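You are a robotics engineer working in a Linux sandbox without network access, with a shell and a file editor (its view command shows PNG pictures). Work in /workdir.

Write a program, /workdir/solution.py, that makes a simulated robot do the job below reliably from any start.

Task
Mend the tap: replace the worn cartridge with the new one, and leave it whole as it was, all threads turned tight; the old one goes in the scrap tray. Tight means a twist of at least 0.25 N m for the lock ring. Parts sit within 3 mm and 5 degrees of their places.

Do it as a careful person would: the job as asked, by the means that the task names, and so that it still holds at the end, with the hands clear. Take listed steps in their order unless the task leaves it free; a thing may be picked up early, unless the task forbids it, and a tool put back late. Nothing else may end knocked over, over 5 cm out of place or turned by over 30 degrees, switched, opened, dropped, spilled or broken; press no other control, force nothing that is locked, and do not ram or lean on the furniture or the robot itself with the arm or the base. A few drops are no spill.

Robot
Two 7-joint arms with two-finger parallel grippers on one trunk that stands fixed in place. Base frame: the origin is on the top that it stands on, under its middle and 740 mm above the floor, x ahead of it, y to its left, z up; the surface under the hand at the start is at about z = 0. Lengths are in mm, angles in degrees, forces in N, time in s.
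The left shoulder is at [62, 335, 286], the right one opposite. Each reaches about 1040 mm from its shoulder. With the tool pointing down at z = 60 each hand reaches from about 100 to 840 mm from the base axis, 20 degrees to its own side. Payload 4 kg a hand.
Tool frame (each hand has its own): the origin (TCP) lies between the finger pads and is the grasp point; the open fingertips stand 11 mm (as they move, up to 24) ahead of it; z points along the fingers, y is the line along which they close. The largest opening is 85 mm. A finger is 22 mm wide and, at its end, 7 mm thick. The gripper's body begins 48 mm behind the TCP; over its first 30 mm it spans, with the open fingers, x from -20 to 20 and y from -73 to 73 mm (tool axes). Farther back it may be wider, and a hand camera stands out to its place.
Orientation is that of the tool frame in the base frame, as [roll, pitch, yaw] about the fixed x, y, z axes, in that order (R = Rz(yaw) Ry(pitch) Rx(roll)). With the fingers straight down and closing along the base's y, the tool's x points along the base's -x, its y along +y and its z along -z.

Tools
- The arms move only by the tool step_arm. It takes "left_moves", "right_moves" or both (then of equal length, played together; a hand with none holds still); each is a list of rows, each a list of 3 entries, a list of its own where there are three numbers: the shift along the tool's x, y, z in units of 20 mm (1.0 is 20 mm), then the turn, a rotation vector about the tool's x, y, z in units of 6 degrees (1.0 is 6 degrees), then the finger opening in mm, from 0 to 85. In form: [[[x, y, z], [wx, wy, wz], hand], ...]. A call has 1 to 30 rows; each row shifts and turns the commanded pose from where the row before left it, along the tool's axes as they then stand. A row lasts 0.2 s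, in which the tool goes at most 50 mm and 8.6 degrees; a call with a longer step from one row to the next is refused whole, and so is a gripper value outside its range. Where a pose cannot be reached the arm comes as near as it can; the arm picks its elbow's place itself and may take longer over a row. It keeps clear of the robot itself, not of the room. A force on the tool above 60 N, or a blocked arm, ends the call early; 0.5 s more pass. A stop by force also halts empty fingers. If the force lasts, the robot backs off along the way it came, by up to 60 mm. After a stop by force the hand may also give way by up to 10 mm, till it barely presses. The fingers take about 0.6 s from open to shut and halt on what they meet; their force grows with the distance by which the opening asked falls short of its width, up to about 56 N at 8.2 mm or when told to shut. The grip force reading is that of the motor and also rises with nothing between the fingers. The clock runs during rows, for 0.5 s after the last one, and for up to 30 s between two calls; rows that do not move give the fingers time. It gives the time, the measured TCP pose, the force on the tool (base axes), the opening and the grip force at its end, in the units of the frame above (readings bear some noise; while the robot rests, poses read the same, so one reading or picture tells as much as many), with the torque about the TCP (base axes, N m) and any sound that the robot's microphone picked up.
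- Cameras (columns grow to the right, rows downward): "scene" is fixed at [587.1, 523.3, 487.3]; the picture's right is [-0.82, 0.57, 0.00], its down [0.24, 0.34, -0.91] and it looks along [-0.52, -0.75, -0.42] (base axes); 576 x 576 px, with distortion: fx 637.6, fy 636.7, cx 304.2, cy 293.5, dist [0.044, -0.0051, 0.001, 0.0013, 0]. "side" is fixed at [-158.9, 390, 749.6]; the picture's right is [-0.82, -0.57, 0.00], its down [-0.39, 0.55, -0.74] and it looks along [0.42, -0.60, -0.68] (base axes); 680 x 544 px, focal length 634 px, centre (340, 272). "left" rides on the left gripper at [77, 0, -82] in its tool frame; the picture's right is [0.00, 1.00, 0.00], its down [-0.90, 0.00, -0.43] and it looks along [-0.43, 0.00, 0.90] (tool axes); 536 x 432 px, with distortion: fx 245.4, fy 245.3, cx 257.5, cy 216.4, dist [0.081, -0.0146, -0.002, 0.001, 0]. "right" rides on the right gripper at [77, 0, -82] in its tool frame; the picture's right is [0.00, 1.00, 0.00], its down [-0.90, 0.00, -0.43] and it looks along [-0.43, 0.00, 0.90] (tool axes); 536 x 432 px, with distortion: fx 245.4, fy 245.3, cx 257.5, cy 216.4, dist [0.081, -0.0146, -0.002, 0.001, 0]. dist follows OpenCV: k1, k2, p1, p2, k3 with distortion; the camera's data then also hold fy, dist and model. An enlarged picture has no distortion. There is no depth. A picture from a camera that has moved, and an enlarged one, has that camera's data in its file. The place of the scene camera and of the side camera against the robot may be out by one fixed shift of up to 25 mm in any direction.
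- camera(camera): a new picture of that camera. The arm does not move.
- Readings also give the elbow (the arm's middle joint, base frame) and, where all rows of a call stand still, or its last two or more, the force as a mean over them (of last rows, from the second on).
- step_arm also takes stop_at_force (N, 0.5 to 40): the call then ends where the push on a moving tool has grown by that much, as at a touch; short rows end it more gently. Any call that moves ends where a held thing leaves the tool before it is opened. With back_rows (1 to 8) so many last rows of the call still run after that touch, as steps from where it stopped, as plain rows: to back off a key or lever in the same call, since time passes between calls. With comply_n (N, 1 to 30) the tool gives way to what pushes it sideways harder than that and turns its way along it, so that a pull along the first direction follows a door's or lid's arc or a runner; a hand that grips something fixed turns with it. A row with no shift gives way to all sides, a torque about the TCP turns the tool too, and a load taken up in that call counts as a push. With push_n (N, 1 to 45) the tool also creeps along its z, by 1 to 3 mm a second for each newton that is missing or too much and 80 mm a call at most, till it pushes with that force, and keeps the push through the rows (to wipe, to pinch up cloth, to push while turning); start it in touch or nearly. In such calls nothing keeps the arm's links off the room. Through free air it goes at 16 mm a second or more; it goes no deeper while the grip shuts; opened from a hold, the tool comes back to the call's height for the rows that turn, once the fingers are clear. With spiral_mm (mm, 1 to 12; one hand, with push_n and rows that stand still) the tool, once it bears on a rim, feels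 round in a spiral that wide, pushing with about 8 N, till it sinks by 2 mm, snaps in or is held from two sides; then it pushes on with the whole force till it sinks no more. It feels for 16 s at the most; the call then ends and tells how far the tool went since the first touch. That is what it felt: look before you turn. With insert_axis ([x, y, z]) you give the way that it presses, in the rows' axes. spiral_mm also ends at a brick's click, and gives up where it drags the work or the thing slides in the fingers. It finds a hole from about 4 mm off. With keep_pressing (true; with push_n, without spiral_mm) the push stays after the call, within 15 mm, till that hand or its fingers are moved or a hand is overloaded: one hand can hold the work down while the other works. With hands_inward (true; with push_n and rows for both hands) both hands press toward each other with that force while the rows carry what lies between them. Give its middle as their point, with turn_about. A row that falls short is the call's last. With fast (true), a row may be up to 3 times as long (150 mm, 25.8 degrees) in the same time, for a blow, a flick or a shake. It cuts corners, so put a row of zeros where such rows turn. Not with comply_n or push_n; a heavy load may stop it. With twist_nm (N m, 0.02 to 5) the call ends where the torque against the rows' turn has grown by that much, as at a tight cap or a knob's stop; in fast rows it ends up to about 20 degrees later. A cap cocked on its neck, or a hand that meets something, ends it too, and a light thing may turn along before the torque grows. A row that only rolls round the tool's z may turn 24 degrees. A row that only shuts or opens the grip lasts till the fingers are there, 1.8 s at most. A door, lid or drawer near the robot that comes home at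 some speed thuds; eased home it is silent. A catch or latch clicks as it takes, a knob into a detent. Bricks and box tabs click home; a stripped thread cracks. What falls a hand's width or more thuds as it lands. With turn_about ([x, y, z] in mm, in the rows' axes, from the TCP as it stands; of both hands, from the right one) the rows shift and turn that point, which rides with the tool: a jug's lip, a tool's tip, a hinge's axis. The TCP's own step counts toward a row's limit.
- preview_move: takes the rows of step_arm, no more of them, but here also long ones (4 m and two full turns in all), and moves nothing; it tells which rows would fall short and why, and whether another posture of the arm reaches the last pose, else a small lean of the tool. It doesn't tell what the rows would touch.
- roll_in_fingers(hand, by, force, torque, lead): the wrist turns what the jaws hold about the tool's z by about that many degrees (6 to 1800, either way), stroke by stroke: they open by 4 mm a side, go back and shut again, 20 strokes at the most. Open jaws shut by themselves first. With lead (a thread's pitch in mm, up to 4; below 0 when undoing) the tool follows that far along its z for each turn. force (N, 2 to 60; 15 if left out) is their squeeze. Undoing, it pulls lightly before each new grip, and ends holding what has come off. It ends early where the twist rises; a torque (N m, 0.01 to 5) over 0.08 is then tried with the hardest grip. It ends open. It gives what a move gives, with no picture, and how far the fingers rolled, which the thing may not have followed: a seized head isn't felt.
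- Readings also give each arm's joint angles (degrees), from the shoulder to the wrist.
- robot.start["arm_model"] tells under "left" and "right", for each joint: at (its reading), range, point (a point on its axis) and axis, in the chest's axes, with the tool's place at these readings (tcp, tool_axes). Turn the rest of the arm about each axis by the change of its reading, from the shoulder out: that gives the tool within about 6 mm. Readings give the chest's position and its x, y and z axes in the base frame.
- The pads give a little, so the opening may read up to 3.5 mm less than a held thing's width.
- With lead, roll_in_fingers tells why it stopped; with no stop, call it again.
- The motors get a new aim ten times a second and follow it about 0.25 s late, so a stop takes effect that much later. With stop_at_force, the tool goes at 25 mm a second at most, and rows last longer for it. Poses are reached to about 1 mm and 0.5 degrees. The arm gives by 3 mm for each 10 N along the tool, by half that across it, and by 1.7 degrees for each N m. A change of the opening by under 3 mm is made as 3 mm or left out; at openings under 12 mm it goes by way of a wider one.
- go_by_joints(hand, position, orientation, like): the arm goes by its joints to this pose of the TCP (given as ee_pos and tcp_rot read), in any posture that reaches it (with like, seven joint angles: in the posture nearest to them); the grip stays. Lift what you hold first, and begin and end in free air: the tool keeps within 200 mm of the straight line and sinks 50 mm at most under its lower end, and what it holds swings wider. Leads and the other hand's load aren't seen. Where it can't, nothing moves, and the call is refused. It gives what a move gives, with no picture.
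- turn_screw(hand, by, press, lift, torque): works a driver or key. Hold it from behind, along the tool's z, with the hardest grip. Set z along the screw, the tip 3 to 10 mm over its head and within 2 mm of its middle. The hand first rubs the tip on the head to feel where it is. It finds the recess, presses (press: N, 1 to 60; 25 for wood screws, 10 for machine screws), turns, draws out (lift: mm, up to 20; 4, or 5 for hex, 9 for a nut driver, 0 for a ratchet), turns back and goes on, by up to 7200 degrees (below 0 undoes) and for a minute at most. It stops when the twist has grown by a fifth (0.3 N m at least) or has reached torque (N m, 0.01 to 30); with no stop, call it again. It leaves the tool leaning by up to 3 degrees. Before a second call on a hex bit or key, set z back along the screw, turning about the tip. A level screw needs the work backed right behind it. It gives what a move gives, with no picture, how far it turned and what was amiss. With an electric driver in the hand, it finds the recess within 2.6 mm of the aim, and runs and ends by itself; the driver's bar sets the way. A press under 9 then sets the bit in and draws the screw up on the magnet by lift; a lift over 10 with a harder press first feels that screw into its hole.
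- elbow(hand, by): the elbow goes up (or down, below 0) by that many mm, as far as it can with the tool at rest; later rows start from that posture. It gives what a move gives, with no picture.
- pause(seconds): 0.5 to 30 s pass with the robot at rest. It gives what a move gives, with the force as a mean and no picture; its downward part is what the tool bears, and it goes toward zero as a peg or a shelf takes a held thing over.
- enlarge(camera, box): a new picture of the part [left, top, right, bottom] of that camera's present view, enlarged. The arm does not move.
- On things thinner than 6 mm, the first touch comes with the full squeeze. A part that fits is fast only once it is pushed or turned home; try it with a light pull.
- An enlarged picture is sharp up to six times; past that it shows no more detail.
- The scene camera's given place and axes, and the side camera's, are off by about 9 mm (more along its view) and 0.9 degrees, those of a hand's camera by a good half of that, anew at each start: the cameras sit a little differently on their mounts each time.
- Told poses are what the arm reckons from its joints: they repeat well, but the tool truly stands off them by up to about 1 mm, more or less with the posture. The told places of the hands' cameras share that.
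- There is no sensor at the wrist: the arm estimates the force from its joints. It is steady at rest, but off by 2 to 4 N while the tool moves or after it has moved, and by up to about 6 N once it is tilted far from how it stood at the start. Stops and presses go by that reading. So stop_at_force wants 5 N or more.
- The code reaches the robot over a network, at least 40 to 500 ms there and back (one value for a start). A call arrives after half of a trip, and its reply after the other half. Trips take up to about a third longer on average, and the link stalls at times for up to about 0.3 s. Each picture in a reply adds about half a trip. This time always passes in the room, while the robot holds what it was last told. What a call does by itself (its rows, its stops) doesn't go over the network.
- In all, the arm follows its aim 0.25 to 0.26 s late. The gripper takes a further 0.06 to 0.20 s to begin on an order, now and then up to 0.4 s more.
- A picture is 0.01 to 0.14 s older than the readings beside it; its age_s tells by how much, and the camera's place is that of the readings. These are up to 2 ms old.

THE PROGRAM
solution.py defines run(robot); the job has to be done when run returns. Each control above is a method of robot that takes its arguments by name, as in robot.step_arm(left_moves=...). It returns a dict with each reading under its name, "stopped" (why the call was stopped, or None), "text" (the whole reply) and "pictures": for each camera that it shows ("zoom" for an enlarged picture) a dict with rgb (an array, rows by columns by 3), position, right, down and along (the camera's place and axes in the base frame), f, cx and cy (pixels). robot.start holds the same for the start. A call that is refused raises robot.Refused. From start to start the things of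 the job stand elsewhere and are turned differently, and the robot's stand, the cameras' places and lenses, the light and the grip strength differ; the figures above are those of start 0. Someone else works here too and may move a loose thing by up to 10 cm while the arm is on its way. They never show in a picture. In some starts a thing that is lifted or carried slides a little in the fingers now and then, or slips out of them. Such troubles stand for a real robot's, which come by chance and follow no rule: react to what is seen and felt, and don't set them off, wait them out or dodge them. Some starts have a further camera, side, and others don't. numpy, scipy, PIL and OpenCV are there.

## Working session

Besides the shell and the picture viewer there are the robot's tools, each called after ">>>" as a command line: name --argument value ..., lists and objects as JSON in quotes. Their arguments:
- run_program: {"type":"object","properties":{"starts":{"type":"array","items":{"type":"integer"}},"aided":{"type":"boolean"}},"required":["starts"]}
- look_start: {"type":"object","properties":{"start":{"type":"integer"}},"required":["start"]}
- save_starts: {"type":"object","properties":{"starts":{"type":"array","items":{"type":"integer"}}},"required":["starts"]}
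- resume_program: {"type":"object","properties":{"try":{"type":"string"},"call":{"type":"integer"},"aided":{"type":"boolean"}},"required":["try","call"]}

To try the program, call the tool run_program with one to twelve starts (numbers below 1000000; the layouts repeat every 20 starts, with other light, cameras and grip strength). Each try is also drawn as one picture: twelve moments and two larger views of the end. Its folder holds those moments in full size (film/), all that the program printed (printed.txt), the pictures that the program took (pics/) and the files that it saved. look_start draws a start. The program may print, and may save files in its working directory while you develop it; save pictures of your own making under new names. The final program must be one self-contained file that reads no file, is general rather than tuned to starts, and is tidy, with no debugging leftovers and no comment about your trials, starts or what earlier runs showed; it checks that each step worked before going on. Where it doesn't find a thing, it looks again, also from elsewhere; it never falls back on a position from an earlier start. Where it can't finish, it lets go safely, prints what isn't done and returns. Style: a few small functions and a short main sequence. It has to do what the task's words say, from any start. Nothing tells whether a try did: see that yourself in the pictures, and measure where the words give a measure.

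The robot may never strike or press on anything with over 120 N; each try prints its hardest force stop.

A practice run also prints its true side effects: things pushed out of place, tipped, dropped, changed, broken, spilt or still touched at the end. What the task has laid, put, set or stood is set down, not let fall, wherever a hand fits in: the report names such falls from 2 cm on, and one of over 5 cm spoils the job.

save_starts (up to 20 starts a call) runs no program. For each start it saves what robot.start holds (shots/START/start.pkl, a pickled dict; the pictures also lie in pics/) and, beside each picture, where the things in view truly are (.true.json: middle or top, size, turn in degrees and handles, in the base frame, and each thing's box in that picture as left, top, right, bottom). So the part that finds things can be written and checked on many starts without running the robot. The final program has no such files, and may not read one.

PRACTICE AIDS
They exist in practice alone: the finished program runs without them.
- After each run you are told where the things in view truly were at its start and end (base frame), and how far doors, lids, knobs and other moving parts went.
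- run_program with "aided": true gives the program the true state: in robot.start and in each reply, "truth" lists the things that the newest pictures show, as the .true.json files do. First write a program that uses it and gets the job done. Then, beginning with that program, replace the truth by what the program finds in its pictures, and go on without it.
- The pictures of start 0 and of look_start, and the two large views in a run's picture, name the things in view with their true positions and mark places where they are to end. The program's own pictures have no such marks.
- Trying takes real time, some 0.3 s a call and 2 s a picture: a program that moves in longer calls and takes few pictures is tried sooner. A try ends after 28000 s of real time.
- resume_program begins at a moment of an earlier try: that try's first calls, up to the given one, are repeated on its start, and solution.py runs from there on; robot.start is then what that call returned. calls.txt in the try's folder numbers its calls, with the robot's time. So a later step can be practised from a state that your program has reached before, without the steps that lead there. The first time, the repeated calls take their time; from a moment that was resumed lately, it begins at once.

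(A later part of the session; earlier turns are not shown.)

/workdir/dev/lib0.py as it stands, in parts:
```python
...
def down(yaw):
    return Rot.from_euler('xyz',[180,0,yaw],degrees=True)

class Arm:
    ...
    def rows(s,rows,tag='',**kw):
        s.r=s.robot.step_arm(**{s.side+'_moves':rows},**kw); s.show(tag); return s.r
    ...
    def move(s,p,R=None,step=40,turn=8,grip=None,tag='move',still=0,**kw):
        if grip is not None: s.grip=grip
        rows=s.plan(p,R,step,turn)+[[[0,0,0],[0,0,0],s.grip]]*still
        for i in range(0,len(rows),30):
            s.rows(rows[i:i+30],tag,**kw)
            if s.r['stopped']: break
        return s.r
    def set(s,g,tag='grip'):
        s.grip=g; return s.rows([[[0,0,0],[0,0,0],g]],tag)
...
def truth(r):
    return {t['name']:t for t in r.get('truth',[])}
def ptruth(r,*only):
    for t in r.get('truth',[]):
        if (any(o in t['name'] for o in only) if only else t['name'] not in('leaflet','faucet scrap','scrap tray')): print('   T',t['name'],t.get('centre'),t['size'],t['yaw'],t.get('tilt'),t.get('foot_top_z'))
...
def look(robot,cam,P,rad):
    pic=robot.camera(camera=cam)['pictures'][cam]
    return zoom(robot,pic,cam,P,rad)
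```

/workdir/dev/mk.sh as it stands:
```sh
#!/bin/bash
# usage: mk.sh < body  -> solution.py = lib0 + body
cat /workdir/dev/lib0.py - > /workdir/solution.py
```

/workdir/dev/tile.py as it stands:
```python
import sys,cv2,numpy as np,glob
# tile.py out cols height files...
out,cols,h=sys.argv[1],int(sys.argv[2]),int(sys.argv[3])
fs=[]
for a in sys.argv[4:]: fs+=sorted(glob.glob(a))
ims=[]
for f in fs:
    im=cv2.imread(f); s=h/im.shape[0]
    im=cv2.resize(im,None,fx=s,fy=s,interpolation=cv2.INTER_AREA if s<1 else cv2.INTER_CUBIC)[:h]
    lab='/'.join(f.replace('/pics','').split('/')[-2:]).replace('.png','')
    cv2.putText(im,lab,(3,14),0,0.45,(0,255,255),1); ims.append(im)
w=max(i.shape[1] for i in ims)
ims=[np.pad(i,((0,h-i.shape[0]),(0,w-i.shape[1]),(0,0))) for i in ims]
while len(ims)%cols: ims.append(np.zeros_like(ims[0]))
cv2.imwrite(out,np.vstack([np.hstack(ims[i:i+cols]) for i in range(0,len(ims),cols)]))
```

```bash
cd /workdir; cat runs/008_start6/printed.txt | head -8
```

```text
grip           t=195.2 right p=[289.6, -2.1, 128.8] rot=[-180.0, -0.1, -88.9] F=[-0.8, -0.8, -0.4] T=[0.15, -0.05, 0.03] op=50.0 gf=51.0 j7=164.1 
   T lock ring [290.0, -2.0, 113.0] [50.0, 50.0, 15.0] 91.0 0 [106.0, 121.0]
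pull           t=196.1 right p=[289.6, -2.1, 128.8] rot=[-180.0, -0.1, -88.9] F=[-0.7, 0.6, -5.9] T=[0.11, -0.08, 0.04] op=50.0 gf=50.5 j7=164.1 
   T lock ring [290.0, -2.0, 113.0] [50.0, 50.0, 15.0] 91.0 0 [106.0, 121.0]
pull           t=196.8 right p=[289.7, -2.2, 131.6] rot=[-180.0, -0.1, -88.9] F=[-1.5, -0.1, -2.4] T=[0.02, -0.29, -0.06] op=50.0 gf=50.6 j7=164.4 
   T lock ring [290.0, -2.0, 116.0] [50.0, 50.0, 15.0] 91.0 0 [109.0, 124.0]
pull           t=197.6 right p=[290.4, -1.7, 133.6] rot=[-180.0, -0.1, -88.9] F=[-1.2, -0.5, -3.0] T=[0.02, -0.28, -0.02] op=50.0 gf=51.1 j7=164.6 
   T lock ring [291.0, -2.0, 118.0] [50.0, 50.0, 15.0] 91.0 0 [111.0, 126.0]
```

```bash
cd /workdir; dev/mk.sh <<'EOF'
def run(robot):
    R=Arm(robot,'right'); L=Arm(robot,'left')
    R.move([290,-2,200],down(-90))
    R.move([350,-200,200],down(-100))
    R.move([350,-200,40],down(-100))
    R.move([350,-200,10],down(-100),step=3,stop_at_force=6)
    ptruth(R.r,'ring')
    R.set(70)
    R.move([350,-200,100],down(-100)); ptruth(R.r,'ring')
    look(robot,'right',[350,-200,15],45)
    R.move([350,-200,200],down(-100))
    R.move([290,-2,190],down(-90))
    look(robot,'right',[290,-2,115],40)
    look(robot,'scene',[290,0,115],40)
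    R.move([290,-2,190],down(180))
    look(robot,'right',[290,-2,115],40)
    R.move([290,-2,190],down(90))
    look(robot,'right',[290,-2,115],40)
    R.move([290,-2,190],down(-179))
    R.move([290,-2,190],down(-90))
    R.move([290,-2,138],down(-90),step=15,grip=45)
    R.set(0)
    for i in range(7):
        R.rows([[[0,0,-0.075],[0,0,0],0]],'pull'); ptruth(R.r,'worn')
EOF
```

```text
(no output)
```

>>> resume_program --try "008_start6" --call 60 --aided true

```text
start 6: the program ran to its end; ended at 230 s after 31 calls; force stops 0; side effects: faucet worn is still touched; faucet lever is still touched; picture: runs/009_start6/film.png
truly, at the start (base frame, mm): new cartridge middle [278.0, -189.0, 36.0], turned 61.0 degrees; dome cover middle [290.0, 0.0, 110.0], turned -90.0 degrees; tap lever middle [290.0, 34.0, 144.0], turned -90.0 degrees; faucet scrap top [270.0, 245.0, 4.0], turned -90.0 degrees; leaflet middle [550.0, -25.0, 133.0], turned -86.0 degrees; scrap tray middle [270.0, 245.0, 15.0], turned -90.0 degrees; tap body middle [290.0, 28.0, 55.0], turned -90.0 degrees
truly, at the end (base frame, mm): new cartridge middle [272.0, -188.0, 36.0], turned 60.0 degrees; lock ring middle [350.0, -200.0, 8.0], turned 80.0 degrees; dome cover middle [340.0, -291.0, 12.0], turned -90.0 degrees; tap lever middle [142.0, -260.0, 40.0], turned 45.0 degrees; worn cartridge middle [291.0, -3.0, 113.0], turned -90.0 degrees; faucet scrap top [270.0, 245.0, 4.0], turned -90.0 degrees; tap body middle [290.0, 26.0, 55.0], turned -90.0 degrees; leaflet middle [550.0, -25.0, 133.0], turned -86.0 degrees; scrap tray middle [270.0, 245.0, 15.0], turned -90.0 degrees
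0.16, 0.05] op=70.8 gf=0.1 j7=159.1 
move           t=212.6 right p=[289.9, -2.4, 190.9] rot=[-180.0, 0.1, 179.6] F=[0.7, 0.9, -0.7] T=[-0.25, 0.08, 0.0] op=70.8 gf=0.1 j7=83.8 
move           t=215.7 right p=[290.0, -2.1, 188.8] rot=[179.9, -0.1, 90.2] F=[-1.2, 0.4, -1.2] T=[-0.14, -0.19, -0.03] op=70.8 gf=0.0 j7=11.3 
move           t=218.9 right p=[289.9, -2.8, 190.3] rot=[179.8, -0.2, -178.9] F=[-1.9, -1.2, -1.1] T=[0.11, -0.31, -0.1] op=70.8 gf=0.0 j7=84.9 
move           t=221.9 right p=[290.2, -1.5, 190.0] rot=[179.8, -0.2, -89.8] F=[-1.4, -0.1, -1.7] T=[-0.02, -0.25, -0.01] op=70.8 gf=0.0 j7=159.4 
move           t=223.2 right p=[289.6, -1.7, 138.4] rot=[-179.8, 0.0, -89.9] F=[-1.9, -1.1, 0.2] T=[0.16, -0.37, 0.0] op=44.8 gf=0.1 j7=155.9 
grip           t=224.4 right p=[289.7, -1.6, 138.3] rot=[-179.8, 0.0, -90.3] F=[-1.2, -1.1, 0.0] T=[0.09, -0.27, 0.12] op=24.0 gf=50.8 j7=155.5 
pull           t=225.2 right p=[289.7, -1.6, 138.3] rot=[-179.8, 0.0, -90.3] F=[-1.1, -0.5, -3.2] T=[0.09, -0.26, 0.12] op=24.0 gf=50.9 j7=155.5 
   T worn cartridge [291.0, -2.0, 106.0] [35.0, 38.0, 71.0] -90.0 0 [70.0, 141.0]
pull           t=225.9 right p=[289.7, -1.7, 138.3] rot=[-179.8, 0.1, -90.3] F=[-0.9, -0.1, -8.9] T=[0.14, -0.29, 0.12] op=24.0 gf=50.2 j7=155.5 
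   T worn cartridge [291.0, -2.0, 106.0] [35.0, 38.0, 71.0] -90.0 0 [70.0, 141.0]
pull           t=226.7 right p=[289.7, -1.7, 139.8] rot=[-179.9, 0.0, -90.4] F=[-1.0, -0.5, -10.0] T=[0.15, -0.16, 0.13] op=24.0 gf=51.2 j7=155.6 
   T worn cartridge [291.0, -2.0, 107.0] [35.0, 38.0, 71.0] -90.0 0 [72.0, 143.0]
pull           t=227.5 right p=[289.7, -1.8, 141.5] rot=[-179.9, 0.0, -90.4] F=[-1.3, -0.6, -10.6] T=[0.15, -0.2, 0.12] op=24.0 gf=50.8 j7=155.7 
   T worn cartridge [291.0, -3.0, 109.0] [35.0, 38.0, 71.0] -90.0 0 [73.0, 144.0]
pull           t=228.3 right p=[289.7, -1.9, 143.1] rot=[180.0, -0.1, -90.3] F=[-2.6, -1.3, -10.4] T=[0.12, -0.05, 0.03] op=24.0 gf=51.2 j7=156.0 
   T worn cartridge [291.0, -3.0, 110.0] [35.0, 38.0, 71.0] -90.0 0 [75.0, 146.0]
pull           t=229.0 right p=[289.8, -2.0, 144.5] rot=[-179.9, 0.0, -90.4] F=[-1.6, -0.3, -11.5] T=[0.09, -0.07, 0.0] op=24.0 gf=51.2 j7=155.9 
   T worn cartridge [291.0, -3.0, 112.0] [35.0, 38.0, 71.0] -90.0 0 [76.0, 147.0]
pull           t=229.8 right p=[289.8, -2.0, 145.7] rot=[-179.9, 0.0, -90.4] F=[-1.3, -0.9, -11.7] T=[0.07, -0.26, 0.0] op=24.0 gf=51.0 j7=156.0 
   T worn cartridge [291.0, -3.0, 113.0] [35.0, 38.0, 71.0] -90.0 0 [78.0, 149.0]
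```

```bash
cd /workdir; cat runs/009_start6/printed.txt | head -8;  cat runs/009_start6/calls.txt | tail -4 | tr '\n' ';'; python3 dev/tile.py v/a.png 3 432 'runs/009_start6/pics/*zoom.png'
```

```text
move           t=198.6 right p=[289.6, -2.5, 200.5] rot=[179.7, -0.1, -89.9] F=[-1.2, -0.7, -2.8] T=[0.01, -0.19, -0.01] op=50.0 gf=50.3 j7=167.8 
move           t=200.4 right p=[349.1, -200.2, 199.5] rot=[-179.7, 0.2, -100.0] F=[-1.6, 0.5, -1.5] T=[-0.08, -0.17, 0.02] op=50.0 gf=50.3 j7=167.2 
move           t=201.7 right p=[349.7, -199.3, 39.6] rot=[179.9, -0.1, -100.0] F=[-1.5, 1.1, -0.6] T=[-0.16, -0.16, 0.07] op=50.0 gf=50.4 j7=156.3 
move           t=203.9 right p=[350.5, -200.1, 22.9] rot=[179.9, -0.1, -100.0] F=[-2.1, 1.9, 1.0] T=[-0.35, -0.32, 0.06] op=50.0 gf=50.4 j7=155.4 STOP stopped in row 8 (right hand): the force on the tool changed by as much as was asked; the commanded pose now lies on the row's line, as far along as the tool got
      | stopped in row 8 (right hand): the force on the tool changed by as much as was asked; the commanded pose now lies on the row's line, as far along as the tool got
   T lock ring [350.0, -200.0, 8.0] [50.0, 50.0, 15.0] 80.0 0 [0.0, 15.0]
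grip           t=204.8 right p=[350.5, -200.1, 22.9] rot=[179.9, -0.1, -100.0] F=[-1.8, 2.0, 0.4] T=[-0.35, -0.3, 0.05] op=70.8 gf=0.1 j7=155.5 
move           t=205.8 right p=[348.7, -200.2, 100.1] rot=[180.0, 0.0, -100.0] F=[-1.0, 1.3, -3.7] T=[-0.3, -0.16, 0.03] op=70.8 gf=0.0 j7=160.8 
88 227.5 s step_arm;89 228.3 s step_arm;90 229.0 s step_arm;91 229.8 s step_arm;
```

View /workdir/v/a.png

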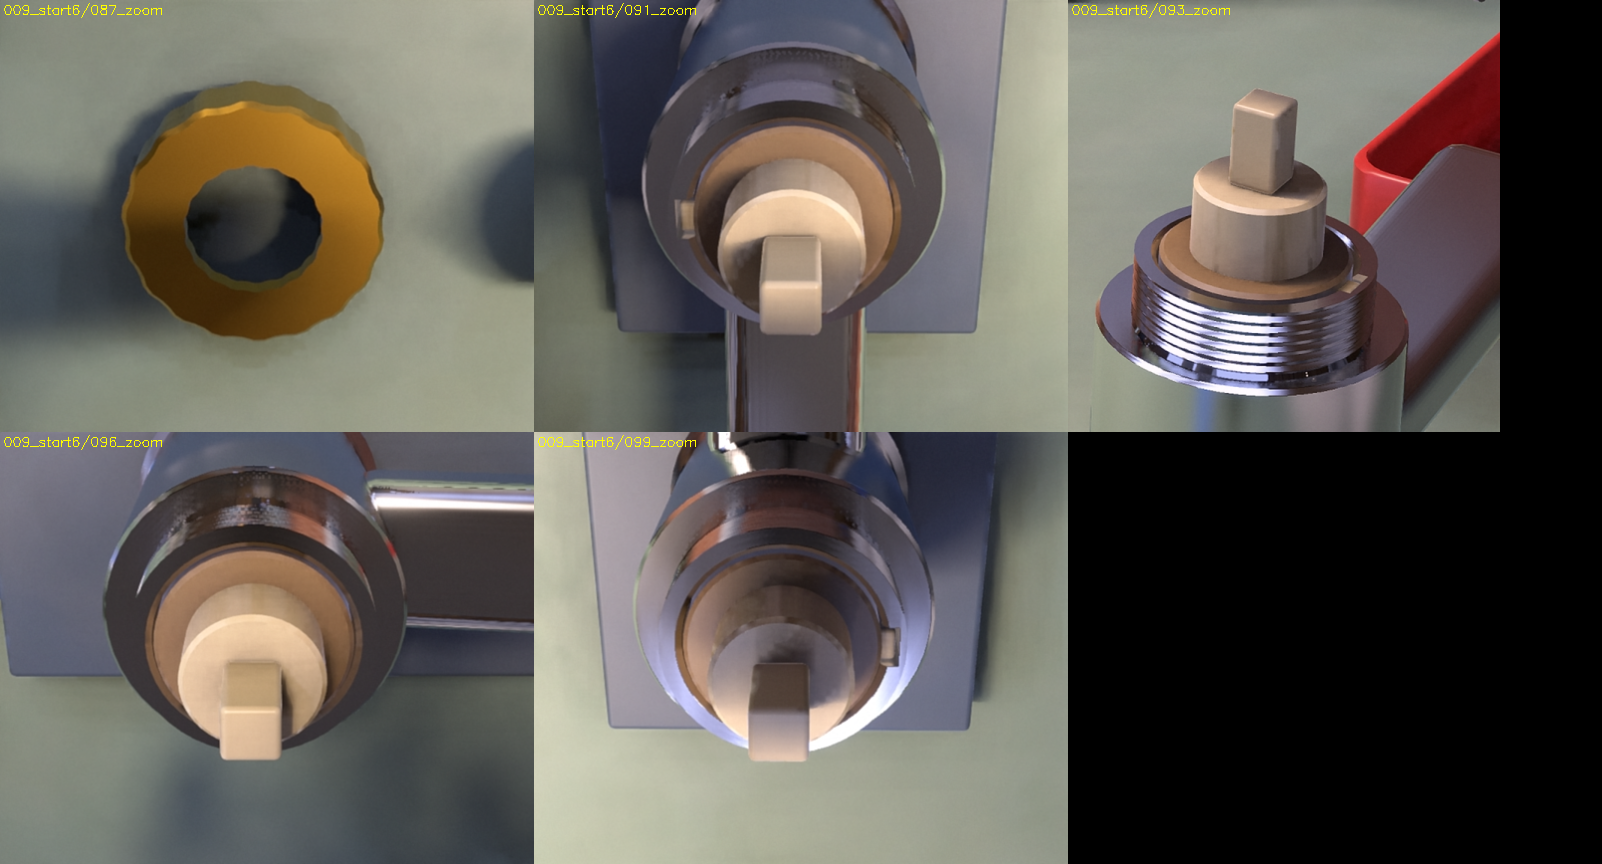

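```bash
cd /workdir; dev/mk.sh <<'EOF'
def run(robot):
    R=Arm(robot,'right'); L=Arm(robot,'left')
    for i in range(7):
        R.rows([[[0,0,-0.25],[0,0,0],0]],'pull'); ptruth(R.r,'worn')
    R.move([290,-2,240],down(-90))
    look(robot,'scene',[290,0,150],70)
    L.move([400,500,380],down(180))
    R.r=L.r
    R.move([270,245,240],down(-90))
    R.move([270,245,85],down(-90))
    R.move([270,245,60],down(-90),step=3,stop_at_force=6); ptruth(R.r,'worn')
    R.set(45)
    R.move([270,245,240],down(-90))
    R.move([290,-2,190],down(-90),grip=85)
    look(robot,'right',[290,-2,110],40)
    R.move([290,-40,190],down(-90))
    R.move([290,75,150+60],down(-90))
    look(robot,'right',[290,-2,110],40)
    c=truth(R.r)['new cartridge']; print(c)
    a=np.radians(c['yaw']+90); p=np.array(c['centre'][:2])-1.5*np.array([np.cos(a),np.sin(a)])
    R.move([*p,210],down(-90))
    R.move([*p,140],down(c['yaw']+180))
    look(robot,'right',[*p,50],45)
    R.move([*p,68],down(c['yaw']+180),grip=45,step=15)
    R.set(0)
    R.move([*p,220],down(c['yaw']+180)); ptruth(R.r,'new')
    look(robot,'right',[*p,200],50)
    R.move([290,-2,220],down(-90))
    R.move([290,-2,185],down(-90),step=10); ptruth(R.r,'new','body')
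    look(robot,'right',[290,-2,130],50)
    look(robot,'scene',[290,-2,130],50)
EOF
```

```text
(no output)
```

>>> resume_program --try "009_start6" --call 91 --aided true

```text
start 6: the program ran to its end; ended at 267 s after 38 calls; force stops 0; side effects: faucet cartridge is still touched; faucet lever is still touched; picture: runs/010_start6/film.png
truly, at the start (base frame, mm): new cartridge middle [278.0, -189.0, 36.0], turned 61.0 degrees; dome cover middle [290.0, 0.0, 110.0], turned -90.0 degrees; tap lever middle [290.0, 34.0, 144.0], turned -90.0 degrees; faucet scrap top [270.0, 245.0, 4.0], turned -90.0 degrees; leaflet middle [550.0, -25.0, 133.0], turned -86.0 degrees; scrap tray middle [270.0, 245.0, 15.0], turned -90.0 degrees; tap body middle [290.0, 28.0, 55.0], turned -90.0 degrees
truly, at the end (base frame, mm): new cartridge middle [288.0, -1.0, 152.0], turned 91.0 degrees; lock ring middle [350.0, -200.0, 8.0], turned 80.0 degrees; dome cover middle [340.0, -291.0, 12.0], turned -90.0 degrees; tap lever middle [142.0, -260.0, 39.0], turned 45.0 degrees; worn cartridge middle [271.0, 244.0, 40.0], turned -90.0 degrees; faucet scrap top [270.0, 245.0, 4.0], turned -90.0 degrees; tap body middle [290.0, 26.0, 55.0], turned -90.0 degrees; leaflet middle [550.0, -25.0, 133.0], turned -86.0 degrees; scrap tray middle [270.0, 245.0, 15.0], turned -90.0 degrees
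n the tool changed by as much as was asked; the commanded pose now lies on the row's line, as far along as the tool got
      | stopped in row 7 (right hand): the force on the tool changed by as much as was asked; the commanded pose now lies on the row's line, as far along as the tool got
   T worn cartridge [271.0, 245.0, 40.0] [35.0, 38.0, 71.0] -89.0 1 [4.0, 75.0]
grip           t=245.6 right p=[270.5, 245.1, 72.5] rot=[180.0, -0.3, -89.8] F=[-0.3, 0.3, 0.6] T=[-0.06, -0.08, 0.01] op=45.6 gf=0.0 j7=165.2 
move           t=247.2 right p=[268.8, 244.2, 240.2] rot=[180.0, 0.3, -90.2] F=[-1.2, 0.1, -2.2] T=[-0.09, -0.25, -0.04] op=45.6 gf=0.0 j7=172.3 
move           t=249.9 right p=[290.9, -1.9, 189.9] rot=[-179.9, 0.2, -90.1] F=[-2.0, 1.0, -0.5] T=[-0.08, -0.26, -0.08] op=85.2 gf=0.0 j7=159.9 
move           t=250.9 right p=[290.0, -39.6, 191.2] rot=[-179.7, -0.1, -89.6] F=[-0.4, 1.5, -1.6] T=[-0.18, -0.09, -0.03] op=85.2 gf=0.0 j7=160.0 
move           t=252.9 right p=[290.2, 74.3, 209.8] rot=[-180.0, -0.1, -90.1] F=[0.6, -0.5, -1.7] T=[0.05, 0.11, -0.03] op=85.2 gf=0.0 j7=161.8 
{'name': 'new cartridge', 'centre': [272.0, -188.0, 36.0], 'size': [35.0, 38.0, 71.0], 'yaw': 60.0, 'tilt': 0, 'foot_top_z': [0.0, 71.0]}
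move           t=255.8 right p=[273.6, -187.8, 210.1] rot=[179.8, -0.1, -90.2] F=[0.5, 1.3, -1.3] T=[-0.15, -0.06, 0.1] op=85.2 gf=0.1 j7=161.6 
move           t=257.2 right p=[272.5, -189.0, 139.9] rot=[-179.9, 0.1, -119.9] F=[-0.4, 0.3, -0.1] T=[-0.1, -0.11, 0.07] op=85.2 gf=0.1 j7=132.1 
move           t=259.1 right p=[272.9, -188.8, 68.1] rot=[-180.0, 0.0, -119.9] F=[0.0, -1.1, -0.5] T=[0.06, 0.09, -0.02] op=45.2 gf=0.0 j7=123.4 
grip           t=260.2 right p=[273.0, -188.8, 68.2] rot=[-180.0, 0.0, -119.9] F=[0.0, -0.9, -0.3] T=[0.05, 0.07, 0.0] op=24.0 gf=50.9 j7=123.4 
move           t=261.6 right p=[273.7, -189.3, 220.3] rot=[-180.0, 0.0, -119.9] F=[-1.2, 0.3, -3.0] T=[-0.12, -0.1, 0.14] op=24.0 gf=50.9 j7=140.3 
   T new cartridge [273.0, -188.0, 188.0] [35.0, 38.0, 71.0] 60.0 0 [152.0, 223.0]
move           t=264.3 right p=[291.6, -2.6, 220.0] rot=[179.6, -0.2, -90.3] F=[-0.6, -0.4, -0.8] T=[0.01, -0.13, -0.01] op=24.0 gf=50.8 j7=160.0 
move           t=266.5 right p=[289.2, -1.7, 184.0] rot=[-179.9, 0.0, -89.8] F=[-0.2, 0.1, -0.3] T=[-0.01, 0.0, 0.07] op=24.0 gf=50.6 j7=157.8 
   T new cartridge [288.0, -1.0, 151.0] [35.0, 38.0, 71.0] 91.0 0 [116.0, 187.0]
   T tap body [290.0, 26.0, 55.0] [200.0, 108.0, 110.0] -90.0 0 [0.0, 110.0]
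```

```bash
cd /workdir; cat runs/010_start6/printed.txt | cut -c1-200| head -24;  cat runs/010_start6/calls.txt | tail -6 | tr '\n' ';'; python3 dev/tile.py v/a.png 4 400 'runs/010_start6/pics/*zoom.png'
```

```text
pull           t=230.7 right p=[290.1, -1.9, 155.7] rot=[-179.8, 0.0, -90.4] F=[-1.7, 0.3, -8.6] T=[0.06, -0.2, 0.03] op=24.0 gf=50.7 j7=156.1 
   T worn cartridge [291.0, -3.0, 123.0] [35.0, 38.0, 71.0] -90.0 0 [87.0, 159.0]
pull           t=231.5 right p=[290.0, -1.2, 162.5] rot=[-179.8, 0.1, -90.4] F=[-1.6, -0.4, -2.7] T=[0.13, -0.16, -0.05] op=24.0 gf=50.7 j7=156.5 
   T worn cartridge [291.0, -2.0, 130.0] [35.0, 38.0, 71.0] -90.0 0 [94.0, 165.0]
pull           t=232.2 right p=[290.0, -1.8, 166.3] rot=[-179.8, 0.0, -90.4] F=[0.1, -0.9, -3.5] T=[0.03, -0.01, -0.06] op=24.0 gf=50.9 j7=156.8 
   T worn cartridge [291.0, -2.0, 134.0] [35.0, 38.0, 71.0] -90.0 0 [98.0, 169.0]
pull           t=233.0 right p=[290.0, -1.9, 169.8] rot=[-179.8, 0.0, -90.4] F=[0.1, -0.2, -3.3] T=[-0.02, 0.0, -0.04] op=24.0 gf=51.4 j7=157.1 
   T worn cartridge [291.0, -3.0, 137.0] [35.0, 38.0, 71.0] -90.0 0 [102.0, 173.0]
pull           t=233.8 right p=[290.3, -1.7, 174.3] rot=[-179.9, 0.1, -90.4] F=[-1.8, 0.6, -2.7] T=[-0.03, -0.15, -0.05] op=24.0 gf=50.4 j7=157.4 
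   T worn cartridge [292.0, -2.0, 142.0] [35.0, 38.0, 71.0] -90.0 0 [106.0, 177.0]
pull           t=234.5 right p=[290.3, -1.8, 179.1] rot=[-179.8, 0.0, -90.4] F=[-0.9, 0.6, -3.2] T=[-0.03, -0.19, -0.05] op=24.0 gf=51.0 j7=157.7 
   T worn cartridge [292.0, -3.0, 146.0] [35.0, 38.0, 71.0] -90.0 0 [111.0, 182.0]
pull           t=235.3 right p=[290.1, -1.9, 184.6] rot=[-179.8, 0.0, -90.4] F=[-0.5, -0.3, -3.2] T=[-0.05, 0.07, 0.09] op=24.0 gf=50.8 j7=158.1 
   T worn cartridge [291.0, -3.0, 152.0] [35.0, 38.0, 71.0] -90.0 0 [116.0, 187.0]
move           t=237.1 right p=[289.8, -1.9, 238.5] rot=[179.8, -0.1, -89.7] F=[-2.1, -1.0, -1.7] T=[0.16, -0.32, -0.04] op=24.0 gf=50.4 j7=162.4 
move           t=238.9 left p=[399.4, 500.5, 379.5] rot=[-179.7, 0.0, 179.9] F=[-1.8, 0.9, -0.4] T=[-0.07, -0.29, 0.02] op=85.2 gf=0.1 j7=160.6 
move           t=241.1 right p=[270.2, 245.0, 239.5] rot=[-180.0, -0.1, -90.3] F=[-2.3, -0.4, -2.1] T=[0.09, -0.28, 0.2] op=24.0 gf=50.6 j7=172.4 
move           t=242.4 right p=[270.9, 245.8, 85.2] rot=[179.8, 0.2, -89.8] F=[0.1, -0.1, -0.7] T=[-0.05, -0.08, 0.05] op=24.0 gf=51.2 j7=165.6 
move           t=244.4 right p=[269.8, 245.9, 72.6] rot=[-179.9, -0.3, -89.8] F=[-0.2, -0.3, 1.7] T=[-0.14, -0.03, -0.05] op=24.0 gf=51.2 j7=165.3 STOP stopped in row 7 (right hand): the force on the 
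      | stopped in row 7 (right hand): the force on the tool changed by as much as was asked; the commanded pose now lies on the row's line, as far along as the tool got
   T worn cartridge [271.0, 245.0, 40.0] [35.0, 38.0, 71.0] -89.0 1 [4.0, 75.0]
grip           t=245.6 right p=[270.5, 245.1, 72.5] rot=[180.0, -0.3, -89.8] F=[-0.3, 0.3, 0.6] T=[-0.06, -0.08, 0.01] op=45.6 gf=0.0 j7=165.2 
move           t=247.2 right p=[268.8, 244.2, 240.2] rot=[180.0, 0.3, -90.2] F=[-1.2, 0.1, -2.2] T=[-0.09, -0.25, -0.04] op=45.6 gf=0.0 j7=172.3 
move           t=249.9 right p=[290.9, -1.9, 189.9] rot=[-179.9, 0.2, -90.1] F=[-2.0, 1.0, -0.5] T=[-0.08, -0.26, -0.08] op=85.2 gf=0.0 j7=159.9 
124 264.3 s step_arm;125 266.5 s step_arm;126 266.5 s camera;127 266.6 s enlarge;128 266.7 s camera;129 266.9 s enlarge;
```

View /workdir/v/a.png

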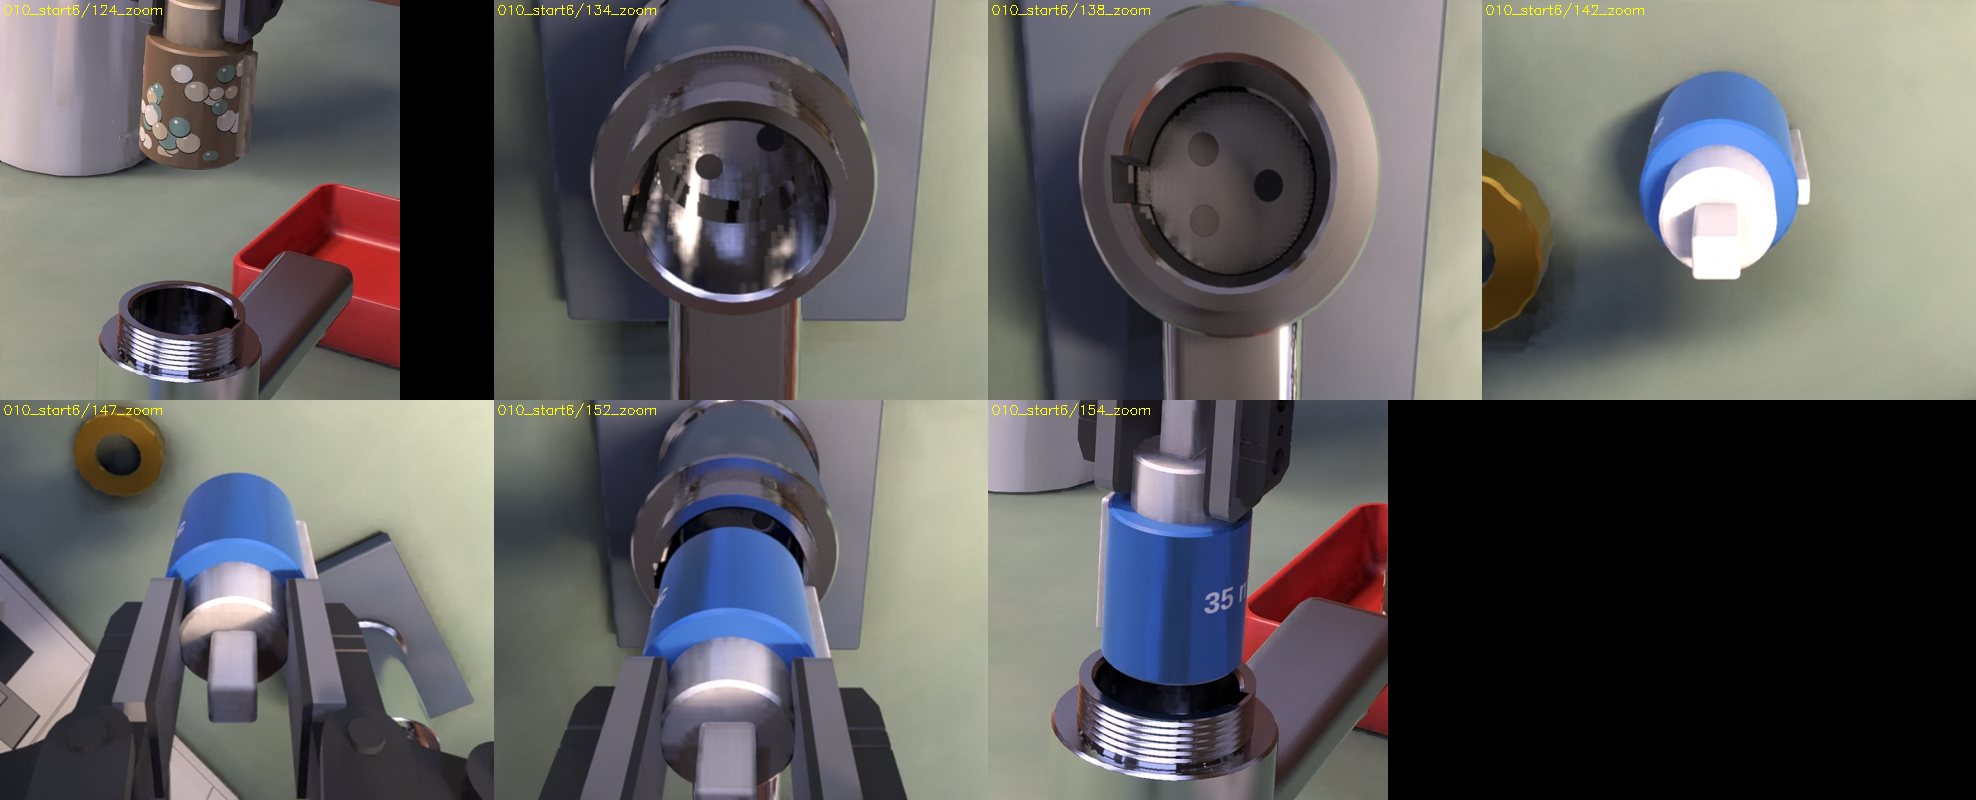

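```bash
cd /workdir; dev/mk.sh <<'EOF'
def run(robot):
    R=Arm(robot,'right'); L=Arm(robot,'left')
    R.move([290,-2,190],down(-179))
    R.move([290,-2,190],down(89.5))
    R.move([290,-2,182],down(89.5),step=5); ptruth(R.r,'new','body')
    for i in range(16):
        R.rows([[[0,0,0.15],[0,0,0],0]],'push'); ptruth(R.r,'new')
        if R.r['right_wrist_force'][2]>30: break
    R.set(50); ptruth(R.r,'new')
    R.move([290,-2,200],down(90)); ptruth(R.r,'new')
    look(robot,'scene',[290,-2,120],40)
EOF
```

```text
(no output)
```

>>> resume_program --try "010_start6" --call 125 --aided true

```text
start 6: the program ran to its end; ended at 289 s after 23 calls; force stops 0; side effects: faucet lever is still touched; picture: runs/011_start6/film.png
truly, at the start (base frame, mm): new cartridge middle [278.0, -189.0, 36.0], turned 61.0 degrees; dome cover middle [290.0, 0.0, 110.0], turned -90.0 degrees; tap lever middle [290.0, 34.0, 144.0], turned -90.0 degrees; faucet scrap top [270.0, 245.0, 4.0], turned -90.0 degrees; leaflet middle [550.0, -25.0, 133.0], turned -86.0 degrees; scrap tray middle [270.0, 245.0, 15.0], turned -90.0 degrees; tap body middle [290.0, 28.0, 55.0], turned -90.0 degrees
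truly, at the end (base frame, mm): new cartridge middle [291.0, -2.0, 106.0], turned -90.0 degrees; lock ring middle [350.0, -200.0, 8.0], turned 80.0 degrees; dome cover middle [340.0, -291.0, 12.0], turned -90.0 degrees; tap lever middle [142.0, -260.0, 39.0], turned 45.0 degrees; worn cartridge middle [271.0, 244.0, 40.0], turned -90.0 degrees; faucet scrap top [270.0, 245.0, 4.0], turned -90.0 degrees; tap body middle [290.0, 26.0, 55.0], turned -90.0 degrees; leaflet middle [550.0, -25.0, 133.0], turned -86.0 degrees; scrap tray middle [270.0, 245.0, 15.0], turned -90.0 degrees
 [291.0, -2.0, 129.0] [35.0, 38.0, 71.0] -90.0 0 [93.0, 164.0]
push           t=279.6 right p=[290.0, -1.9, 158.5] rot=[179.9, 0.1, 89.3] F=[0.3, 1.7, 1.2] T=[-0.31, -0.2, 0.06] op=24.0 gf=51.0 j7=5.9 
   T new cartridge [291.0, -3.0, 126.0] [35.0, 38.0, 71.0] -90.0 0 [90.0, 162.0]
push           t=280.3 right p=[289.9, -1.8, 158.2] rot=[179.9, 0.1, 89.4] F=[-1.1, 0.9, 6.2] T=[-0.37, -0.23, 0.04] op=24.0 gf=50.8 j7=5.8 
   T new cartridge [291.0, -3.0, 126.0] [35.0, 38.0, 71.0] -90.0 0 [90.0, 161.0]
push           t=281.1 right p=[290.0, -1.3, 154.9] rot=[179.9, 0.1, 89.4] F=[-0.9, 0.9, 5.8] T=[-0.21, -0.21, 0.0] op=24.0 gf=50.9 j7=5.6 
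   T new cartridge [291.0, -2.0, 122.0] [35.0, 38.0, 71.0] -90.0 0 [87.0, 158.0]
push           t=281.9 right p=[289.9, -1.3, 153.2] rot=[179.7, 0.0, 89.4] F=[-0.1, 0.5, 8.7] T=[-0.29, -0.17, 0.02] op=24.0 gf=50.8 j7=5.2 
   T new cartridge [291.0, -2.0, 121.0] [35.0, 38.0, 71.0] -90.0 0 [85.0, 156.0]
push           t=282.6 right p=[289.8, -0.6, 150.6] rot=[179.8, 0.1, 89.4] F=[-1.1, -0.2, 11.0] T=[-0.37, -0.19, 0.1] op=24.0 gf=50.7 j7=5.0 
   T new cartridge [291.0, -2.0, 118.0] [35.0, 38.0, 71.0] -90.0 0 [82.0, 154.0]
push           t=283.4 right p=[289.6, -0.9, 147.8] rot=[179.8, 0.0, 89.4] F=[-0.9, 0.0, 11.2] T=[-0.29, 0.01, 0.08] op=24.0 gf=51.0 j7=4.9 
   T new cartridge [291.0, -2.0, 115.0] [35.0, 38.0, 71.0] -90.0 0 [80.0, 151.0]
push           t=284.2 right p=[289.6, -0.8, 145.4] rot=[179.9, 0.0, 89.4] F=[-0.3, 0.6, 11.9] T=[-0.33, 0.04, 0.09] op=24.0 gf=50.7 j7=4.7 
   T new cartridge [291.0, -2.0, 113.0] [35.0, 38.0, 71.0] -90.0 0 [77.0, 148.0]
push           t=285.0 right p=[289.8, -0.8, 142.3] rot=[179.9, 0.0, 89.4] F=[-0.1, 0.2, 12.0] T=[-0.3, 0.16, -0.01] op=24.0 gf=50.5 j7=4.5 
   T new cartridge [291.0, -2.0, 110.0] [35.0, 38.0, 71.0] -90.0 0 [74.0, 145.0]
push           t=285.8 right p=[289.5, -0.9, 138.9] rot=[179.8, -0.1, 89.4] F=[0.0, 0.7, 12.0] T=[-0.2, -0.04, 0.0] op=24.0 gf=51.0 j7=4.1 
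   T new cartridge [291.0, -2.0, 106.0] [35.0, 38.0, 71.0] -90.0 0 [71.0, 142.0]
grip           t=287.4 right p=[289.5, -0.9, 138.9] rot=[179.8, -0.1, 89.4] F=[0.2, 1.0, 1.4] T=[-0.17, 0.01, 0.0] op=50.4 gf=0.0 j7=4.1 
   T new cartridge [291.0, -2.0, 106.0] [35.0, 38.0, 71.0] -90.0 0 [71.0, 142.0]
move           t=288.3 right p=[290.2, -2.3, 196.0] rot=[-179.6, 0.2, 90.0] F=[0.1, 0.4, -3.2] T=[-0.03, 0.01, -0.06] op=50.4 gf=0.0 j7=10.2 
   T new cartridge [291.0, -2.0, 106.0] [35.0, 38.0, 71.0] -90.0 0 [71.0, 142.0]
```

```bash
cd /workdir; cat runs/011_start6/printed.txt | cut -c1-170| head -26;  cat runs/011_start6/calls.txt | tail -6 | tr '\n' ';'
```

```text
move           t=269.4 right p=[289.5, -1.4, 190.3] rot=[179.6, 0.0, -179.1] F=[-2.0, -0.7, -1.9] T=[0.02, -0.29, -0.09] op=24.0 gf=50.6 j7=82.9 
move           t=272.4 right p=[290.3, -2.6, 190.1] rot=[179.9, 0.1, 89.6] F=[-1.5, 0.5, -2.0] T=[-0.09, -0.17, -0.09] op=24.0 gf=50.6 j7=8.6 
move           t=273.4 right p=[289.1, -1.6, 182.5] rot=[179.9, 0.1, 89.3] F=[-1.3, 1.1, -0.4] T=[-0.17, -0.15, 0.11] op=24.0 gf=50.7 j7=7.6 
   T new cartridge [290.0, -2.0, 150.0] [35.0, 38.0, 71.0] -90.0 0 [114.0, 185.0]
   T tap body [290.0, 26.0, 55.0] [200.0, 108.0, 110.0] -90.0 0 [0.0, 110.0]
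push           t=274.1 right p=[290.0, -1.7, 178.8] rot=[180.0, 0.1, 89.4] F=[-2.6, 1.0, 0.6] T=[-0.2, -0.41, 0.17] op=24.0 gf=50.6 j7=7.5 
   T new cartridge [291.0, -3.0, 146.0] [35.0, 38.0, 71.0] -90.0 0 [111.0, 182.0]
push           t=274.9 right p=[289.9, -2.1, 176.1] rot=[180.0, 0.1, 89.4] F=[-2.5, 0.9, 0.3] T=[-0.09, -0.25, 0.03] op=24.0 gf=51.1 j7=7.3 
   T new cartridge [291.0, -3.0, 144.0] [35.0, 38.0, 71.0] -90.0 0 [108.0, 179.0]
push           t=275.7 right p=[289.8, -1.7, 172.9] rot=[180.0, 0.1, 89.4] F=[-1.6, 0.6, 0.3] T=[-0.12, -0.2, 0.06] op=24.0 gf=50.8 j7=7.1 
   T new cartridge [291.0, -3.0, 141.0] [35.0, 38.0, 71.0] -90.0 0 [105.0, 176.0]
push           t=276.4 right p=[289.9, -1.6, 169.6] rot=[180.0, 0.1, 89.4] F=[-1.0, 0.4, 0.3] T=[-0.15, -0.15, 0.05] op=24.0 gf=50.9 j7=6.8 
   T new cartridge [291.0, -2.0, 137.0] [35.0, 38.0, 71.0] -90.0 0 [102.0, 173.0]
push           t=277.2 right p=[289.6, -1.8, 167.5] rot=[180.0, 0.1, 89.4] F=[-1.6, 1.2, 0.4] T=[-0.21, -0.33, 0.03] op=24.0 gf=50.7 j7=6.6 
   T new cartridge [291.0, -3.0, 135.0] [35.0, 38.0, 71.0] -90.0 0 [99.0, 170.0]
push           t=278.0 right p=[289.9, -1.6, 164.4] rot=[180.0, 0.1, 89.4] F=[-0.5, 0.7, 0.3] T=[-0.05, -0.09, 0.01] op=24.0 gf=51.4 j7=6.4 
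   T new cartridge [291.0, -2.0, 132.0] [35.0, 38.0, 71.0] -90.0 0 [96.0, 167.0]
push           t=278.8 right p=[290.2, -1.6, 161.2] rot=[180.0, 0.1, 89.4] F=[-0.8, 0.8, 0.3] T=[-0.12, -0.13, 0.09] op=24.0 gf=50.3 j7=6.2 
   T new cartridge [291.0, -2.0, 129.0] [35.0, 38.0, 71.0] -90.0 0 [93.0, 164.0]
push           t=279.6 right p=[290.0, -1.9, 158.5] rot=[179.9, 0.1, 89.3] F=[0.3, 1.7, 1.2] T=[-0.31, -0.2, 0.06] op=24.0 gf=51.0 j7=5.9 
   T new cartridge [291.0, -3.0, 126.0] [35.0, 38.0, 71.0] -90.0 0 [90.0, 162.0]
push           t=280.3 right p=[289.9, -1.8, 158.2] rot=[179.9, 0.1, 89.4] F=[-1.1, 0.9, 6.2] T=[-0.37, -0.23, 0.04] op=24.0 gf=50.8 j7=5.8 
   T new cartridge [291.0, -3.0, 126.0] [35.0, 38.0, 71.0] -90.0 0 [90.0, 161.0]
push           t=281.1 right p=[290.0, -1.3, 154.9] rot=[179.9, 0.1, 89.4] F=[-0.9, 0.9, 5.8] T=[-0.21, -0.21, 0.0] op=24.0 gf=50.9 j7=5.6 
   T new cartridge [291.0, -2.0, 122.0] [35.0, 38.0, 71.0] -90.0 0 [87.0, 158.0]
push           t=281.9 right p=[289.9, -1.3, 153.2] rot=[179.7, 0.0, 89.4] F=[-0.1, 0.5, 8.7] T=[-0.29, -0.17, 0.02] op=24.0 gf=50.8 j7=5.2 
143 285.0 s step_arm;144 285.8 s step_arm;145 287.4 s step_arm;146 288.3 s step_arm;147 288.4 s camera;148 288.5 s enlarge;
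```

```bash
cd /workdir; dev/mk.sh <<'EOF'
def run(robot):
    R=Arm(robot,'right'); L=Arm(robot,'left')
    R.move([290,-2,200],down(-179))
    R.move([350,-200,200],down(-100))
    R.move([350,-200,60],down(-100),grip=70)
    R.move([350,-200,23],down(-100),step=10)
    R.set(0)
    R.move([350,-200,200],down(-100))
    R.move([290,-2,200],down(-90))
    R.move([290,-2,168],down(-90),step=10); ptruth(R.r,'ring')
    R.move([290,-2,120],down(-90),step=3,stop_at_force=6); ptruth(R.r,'ring')
    R.rows([[[0,0,0.1],[0,0,0],0]],'push'); ptruth(R.r,'ring')
    for i in range(10):
        R.rows([[[0,0,2*24/360/20],[0,0,4],0]],'turn'); ptruth(R.r,'ring')
    look(robot,'scene',[290,-2,120],40)
EOF
```

```text
(no output)
```

>>> resume_program --try "011_start6" --call 146 --aided true

```text
start 6: the program ran to its end; ended at 317 s after 22 calls; force stops 0; side effects: faucet ring is still touched; faucet lever is still touched; picture: runs/012_start6/film.png
truly, at the start (base frame, mm): new cartridge middle [278.0, -189.0, 36.0], turned 61.0 degrees; dome cover middle [290.0, 0.0, 110.0], turned -90.0 degrees; tap lever middle [290.0, 34.0, 144.0], turned -90.0 degrees; faucet scrap top [270.0, 245.0, 4.0], turned -90.0 degrees; leaflet middle [550.0, -25.0, 133.0], turned -86.0 degrees; scrap tray middle [270.0, 245.0, 15.0], turned -90.0 degrees; tap body middle [290.0, 28.0, 55.0], turned -90.0 degrees
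truly, at the end (base frame, mm): new cartridge middle [291.0, -2.0, 106.0], turned -90.0 degrees; lock ring middle [290.0, -2.0, 112.0], turned -151.0 degrees; dome cover middle [340.0, -291.0, 12.0], turned -90.0 degrees; tap lever middle [142.0, -259.0, 37.0], turned 45.0 degrees; worn cartridge middle [271.0, 244.0, 40.0], turned -90.0 degrees; faucet scrap top [270.0, 245.0, 4.0], turned -90.0 degrees; tap body middle [290.0, 26.0, 55.0], turned -90.0 degrees; leaflet middle [550.0, -25.0, 133.0], turned -86.0 degrees; scrap tray middle [270.0, 245.0, 15.0], turned -90.0 degrees
[290.0, -2.0, 113.0] [50.0, 50.0, 15.0] 90.0 0 [106.0, 121.0]
push           t=307.9 right p=[289.6, -2.4, 128.7] rot=[-179.8, 0.1, -89.9] F=[-3.7, -3.1, 3.9] T=[0.18, -0.07, 0.18] op=50.0 gf=50.5 j7=154.3 
   T lock ring [290.0, -2.0, 113.0] [50.0, 50.0, 15.0] 90.0 0 [106.0, 121.0]
turn           t=308.8 right p=[289.5, -2.4, 128.5] rot=[-179.9, 0.2, -114.2] F=[-1.4, -1.6, 8.1] T=[-0.45, 0.2, 0.21] op=50.0 gf=51.0 j7=138.5 
   T lock ring [290.0, -2.0, 113.0] [50.0, 50.0, 15.0] 66.0 0 [106.0, 121.0]
turn           t=309.6 right p=[289.5, -2.3, 128.3] rot=[-179.9, 0.2, -138.5] F=[-2.3, -2.2, 7.9] T=[-0.24, 0.16, 0.12] op=50.0 gf=50.8 j7=125.1 
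   T lock ring [290.0, -2.0, 113.0] [50.0, 50.0, 15.0] 41.0 0 [106.0, 121.0]
turn           t=310.4 right p=[289.5, -2.3, 128.2] rot=[-179.9, 0.1, -162.2] F=[-3.7, -1.1, 7.7] T=[-0.34, 0.05, 0.08] op=50.0 gf=50.2 j7=113.4 
   T lock ring [290.0, -2.0, 113.0] [50.0, 50.0, 15.0] 18.0 0 [105.0, 120.0]
turn           t=311.3 right p=[289.4, -2.3, 128.0] rot=[180.0, 0.1, 173.6] F=[-3.9, -1.6, 7.3] T=[-0.29, 0.22, 0.08] op=50.0 gf=51.0 j7=101.4 
   T lock ring [290.0, -2.0, 113.0] [50.0, 50.0, 15.0] -6.0 0 [105.0, 120.0]
turn           t=312.1 right p=[289.5, -2.2, 127.8] rot=[180.0, 0.1, 149.8] F=[-4.7, 0.1, 4.9] T=[-0.3, 0.32, 0.02] op=50.0 gf=50.6 j7=89.0 
   T lock ring [290.0, -2.0, 113.0] [50.0, 50.0, 15.0] -30.0 0 [105.0, 120.0]
turn           t=313.0 right p=[289.5, -2.2, 127.7] rot=[-180.0, 0.0, 125.7] F=[-5.1, -0.6, 4.7] T=[-0.1, 0.18, 0.14] op=50.0 gf=50.7 j7=76.2 
   T lock ring [290.0, -2.0, 112.0] [50.0, 50.0, 15.0] -54.0 0 [105.0, 120.0]
turn           t=313.8 right p=[289.5, -2.3, 127.6] rot=[-180.0, -0.2, 101.9] F=[-5.0, -1.7, 3.4] T=[0.1, 0.14, 0.13] op=50.0 gf=51.0 j7=63.7 
   T lock ring [290.0, -2.0, 112.0] [50.0, 50.0, 15.0] -78.0 0 [105.0, 120.0]
turn           t=314.7 right p=[289.6, -2.3, 127.3] rot=[180.0, -0.3, 77.4] F=[-5.8, -3.1, 3.6] T=[0.05, -0.07, 0.07] op=50.0 gf=50.5 j7=50.6 
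   T lock ring [290.0, -2.0, 112.0] [50.0, 50.0, 15.0] -103.0 0 [105.0, 120.0]
turn           t=315.5 right p=[289.5, -2.4, 127.2] rot=[-179.9, -0.5, 53.6] F=[-5.5, -1.6, 0.8] T=[-0.2, -0.2, 0.05] op=50.0 gf=50.9 j7=39.0 
   T lock ring [290.0, -2.0, 112.0] [50.0, 50.0, 15.0] -126.0 0 [105.0, 120.0]
turn           t=316.4 right p=[289.5, -2.4, 127.0] rot=[-179.9, -0.5, 29.6] F=[-5.2, -5.0, 2.5] T=[0.19, 0.03, 0.11] op=50.0 gf=50.1 j7=26.2 
   T lock ring [290.0, -2.0, 112.0] [50.0, 50.0, 15.0] -150.0 0 [104.0, 119.0]
```

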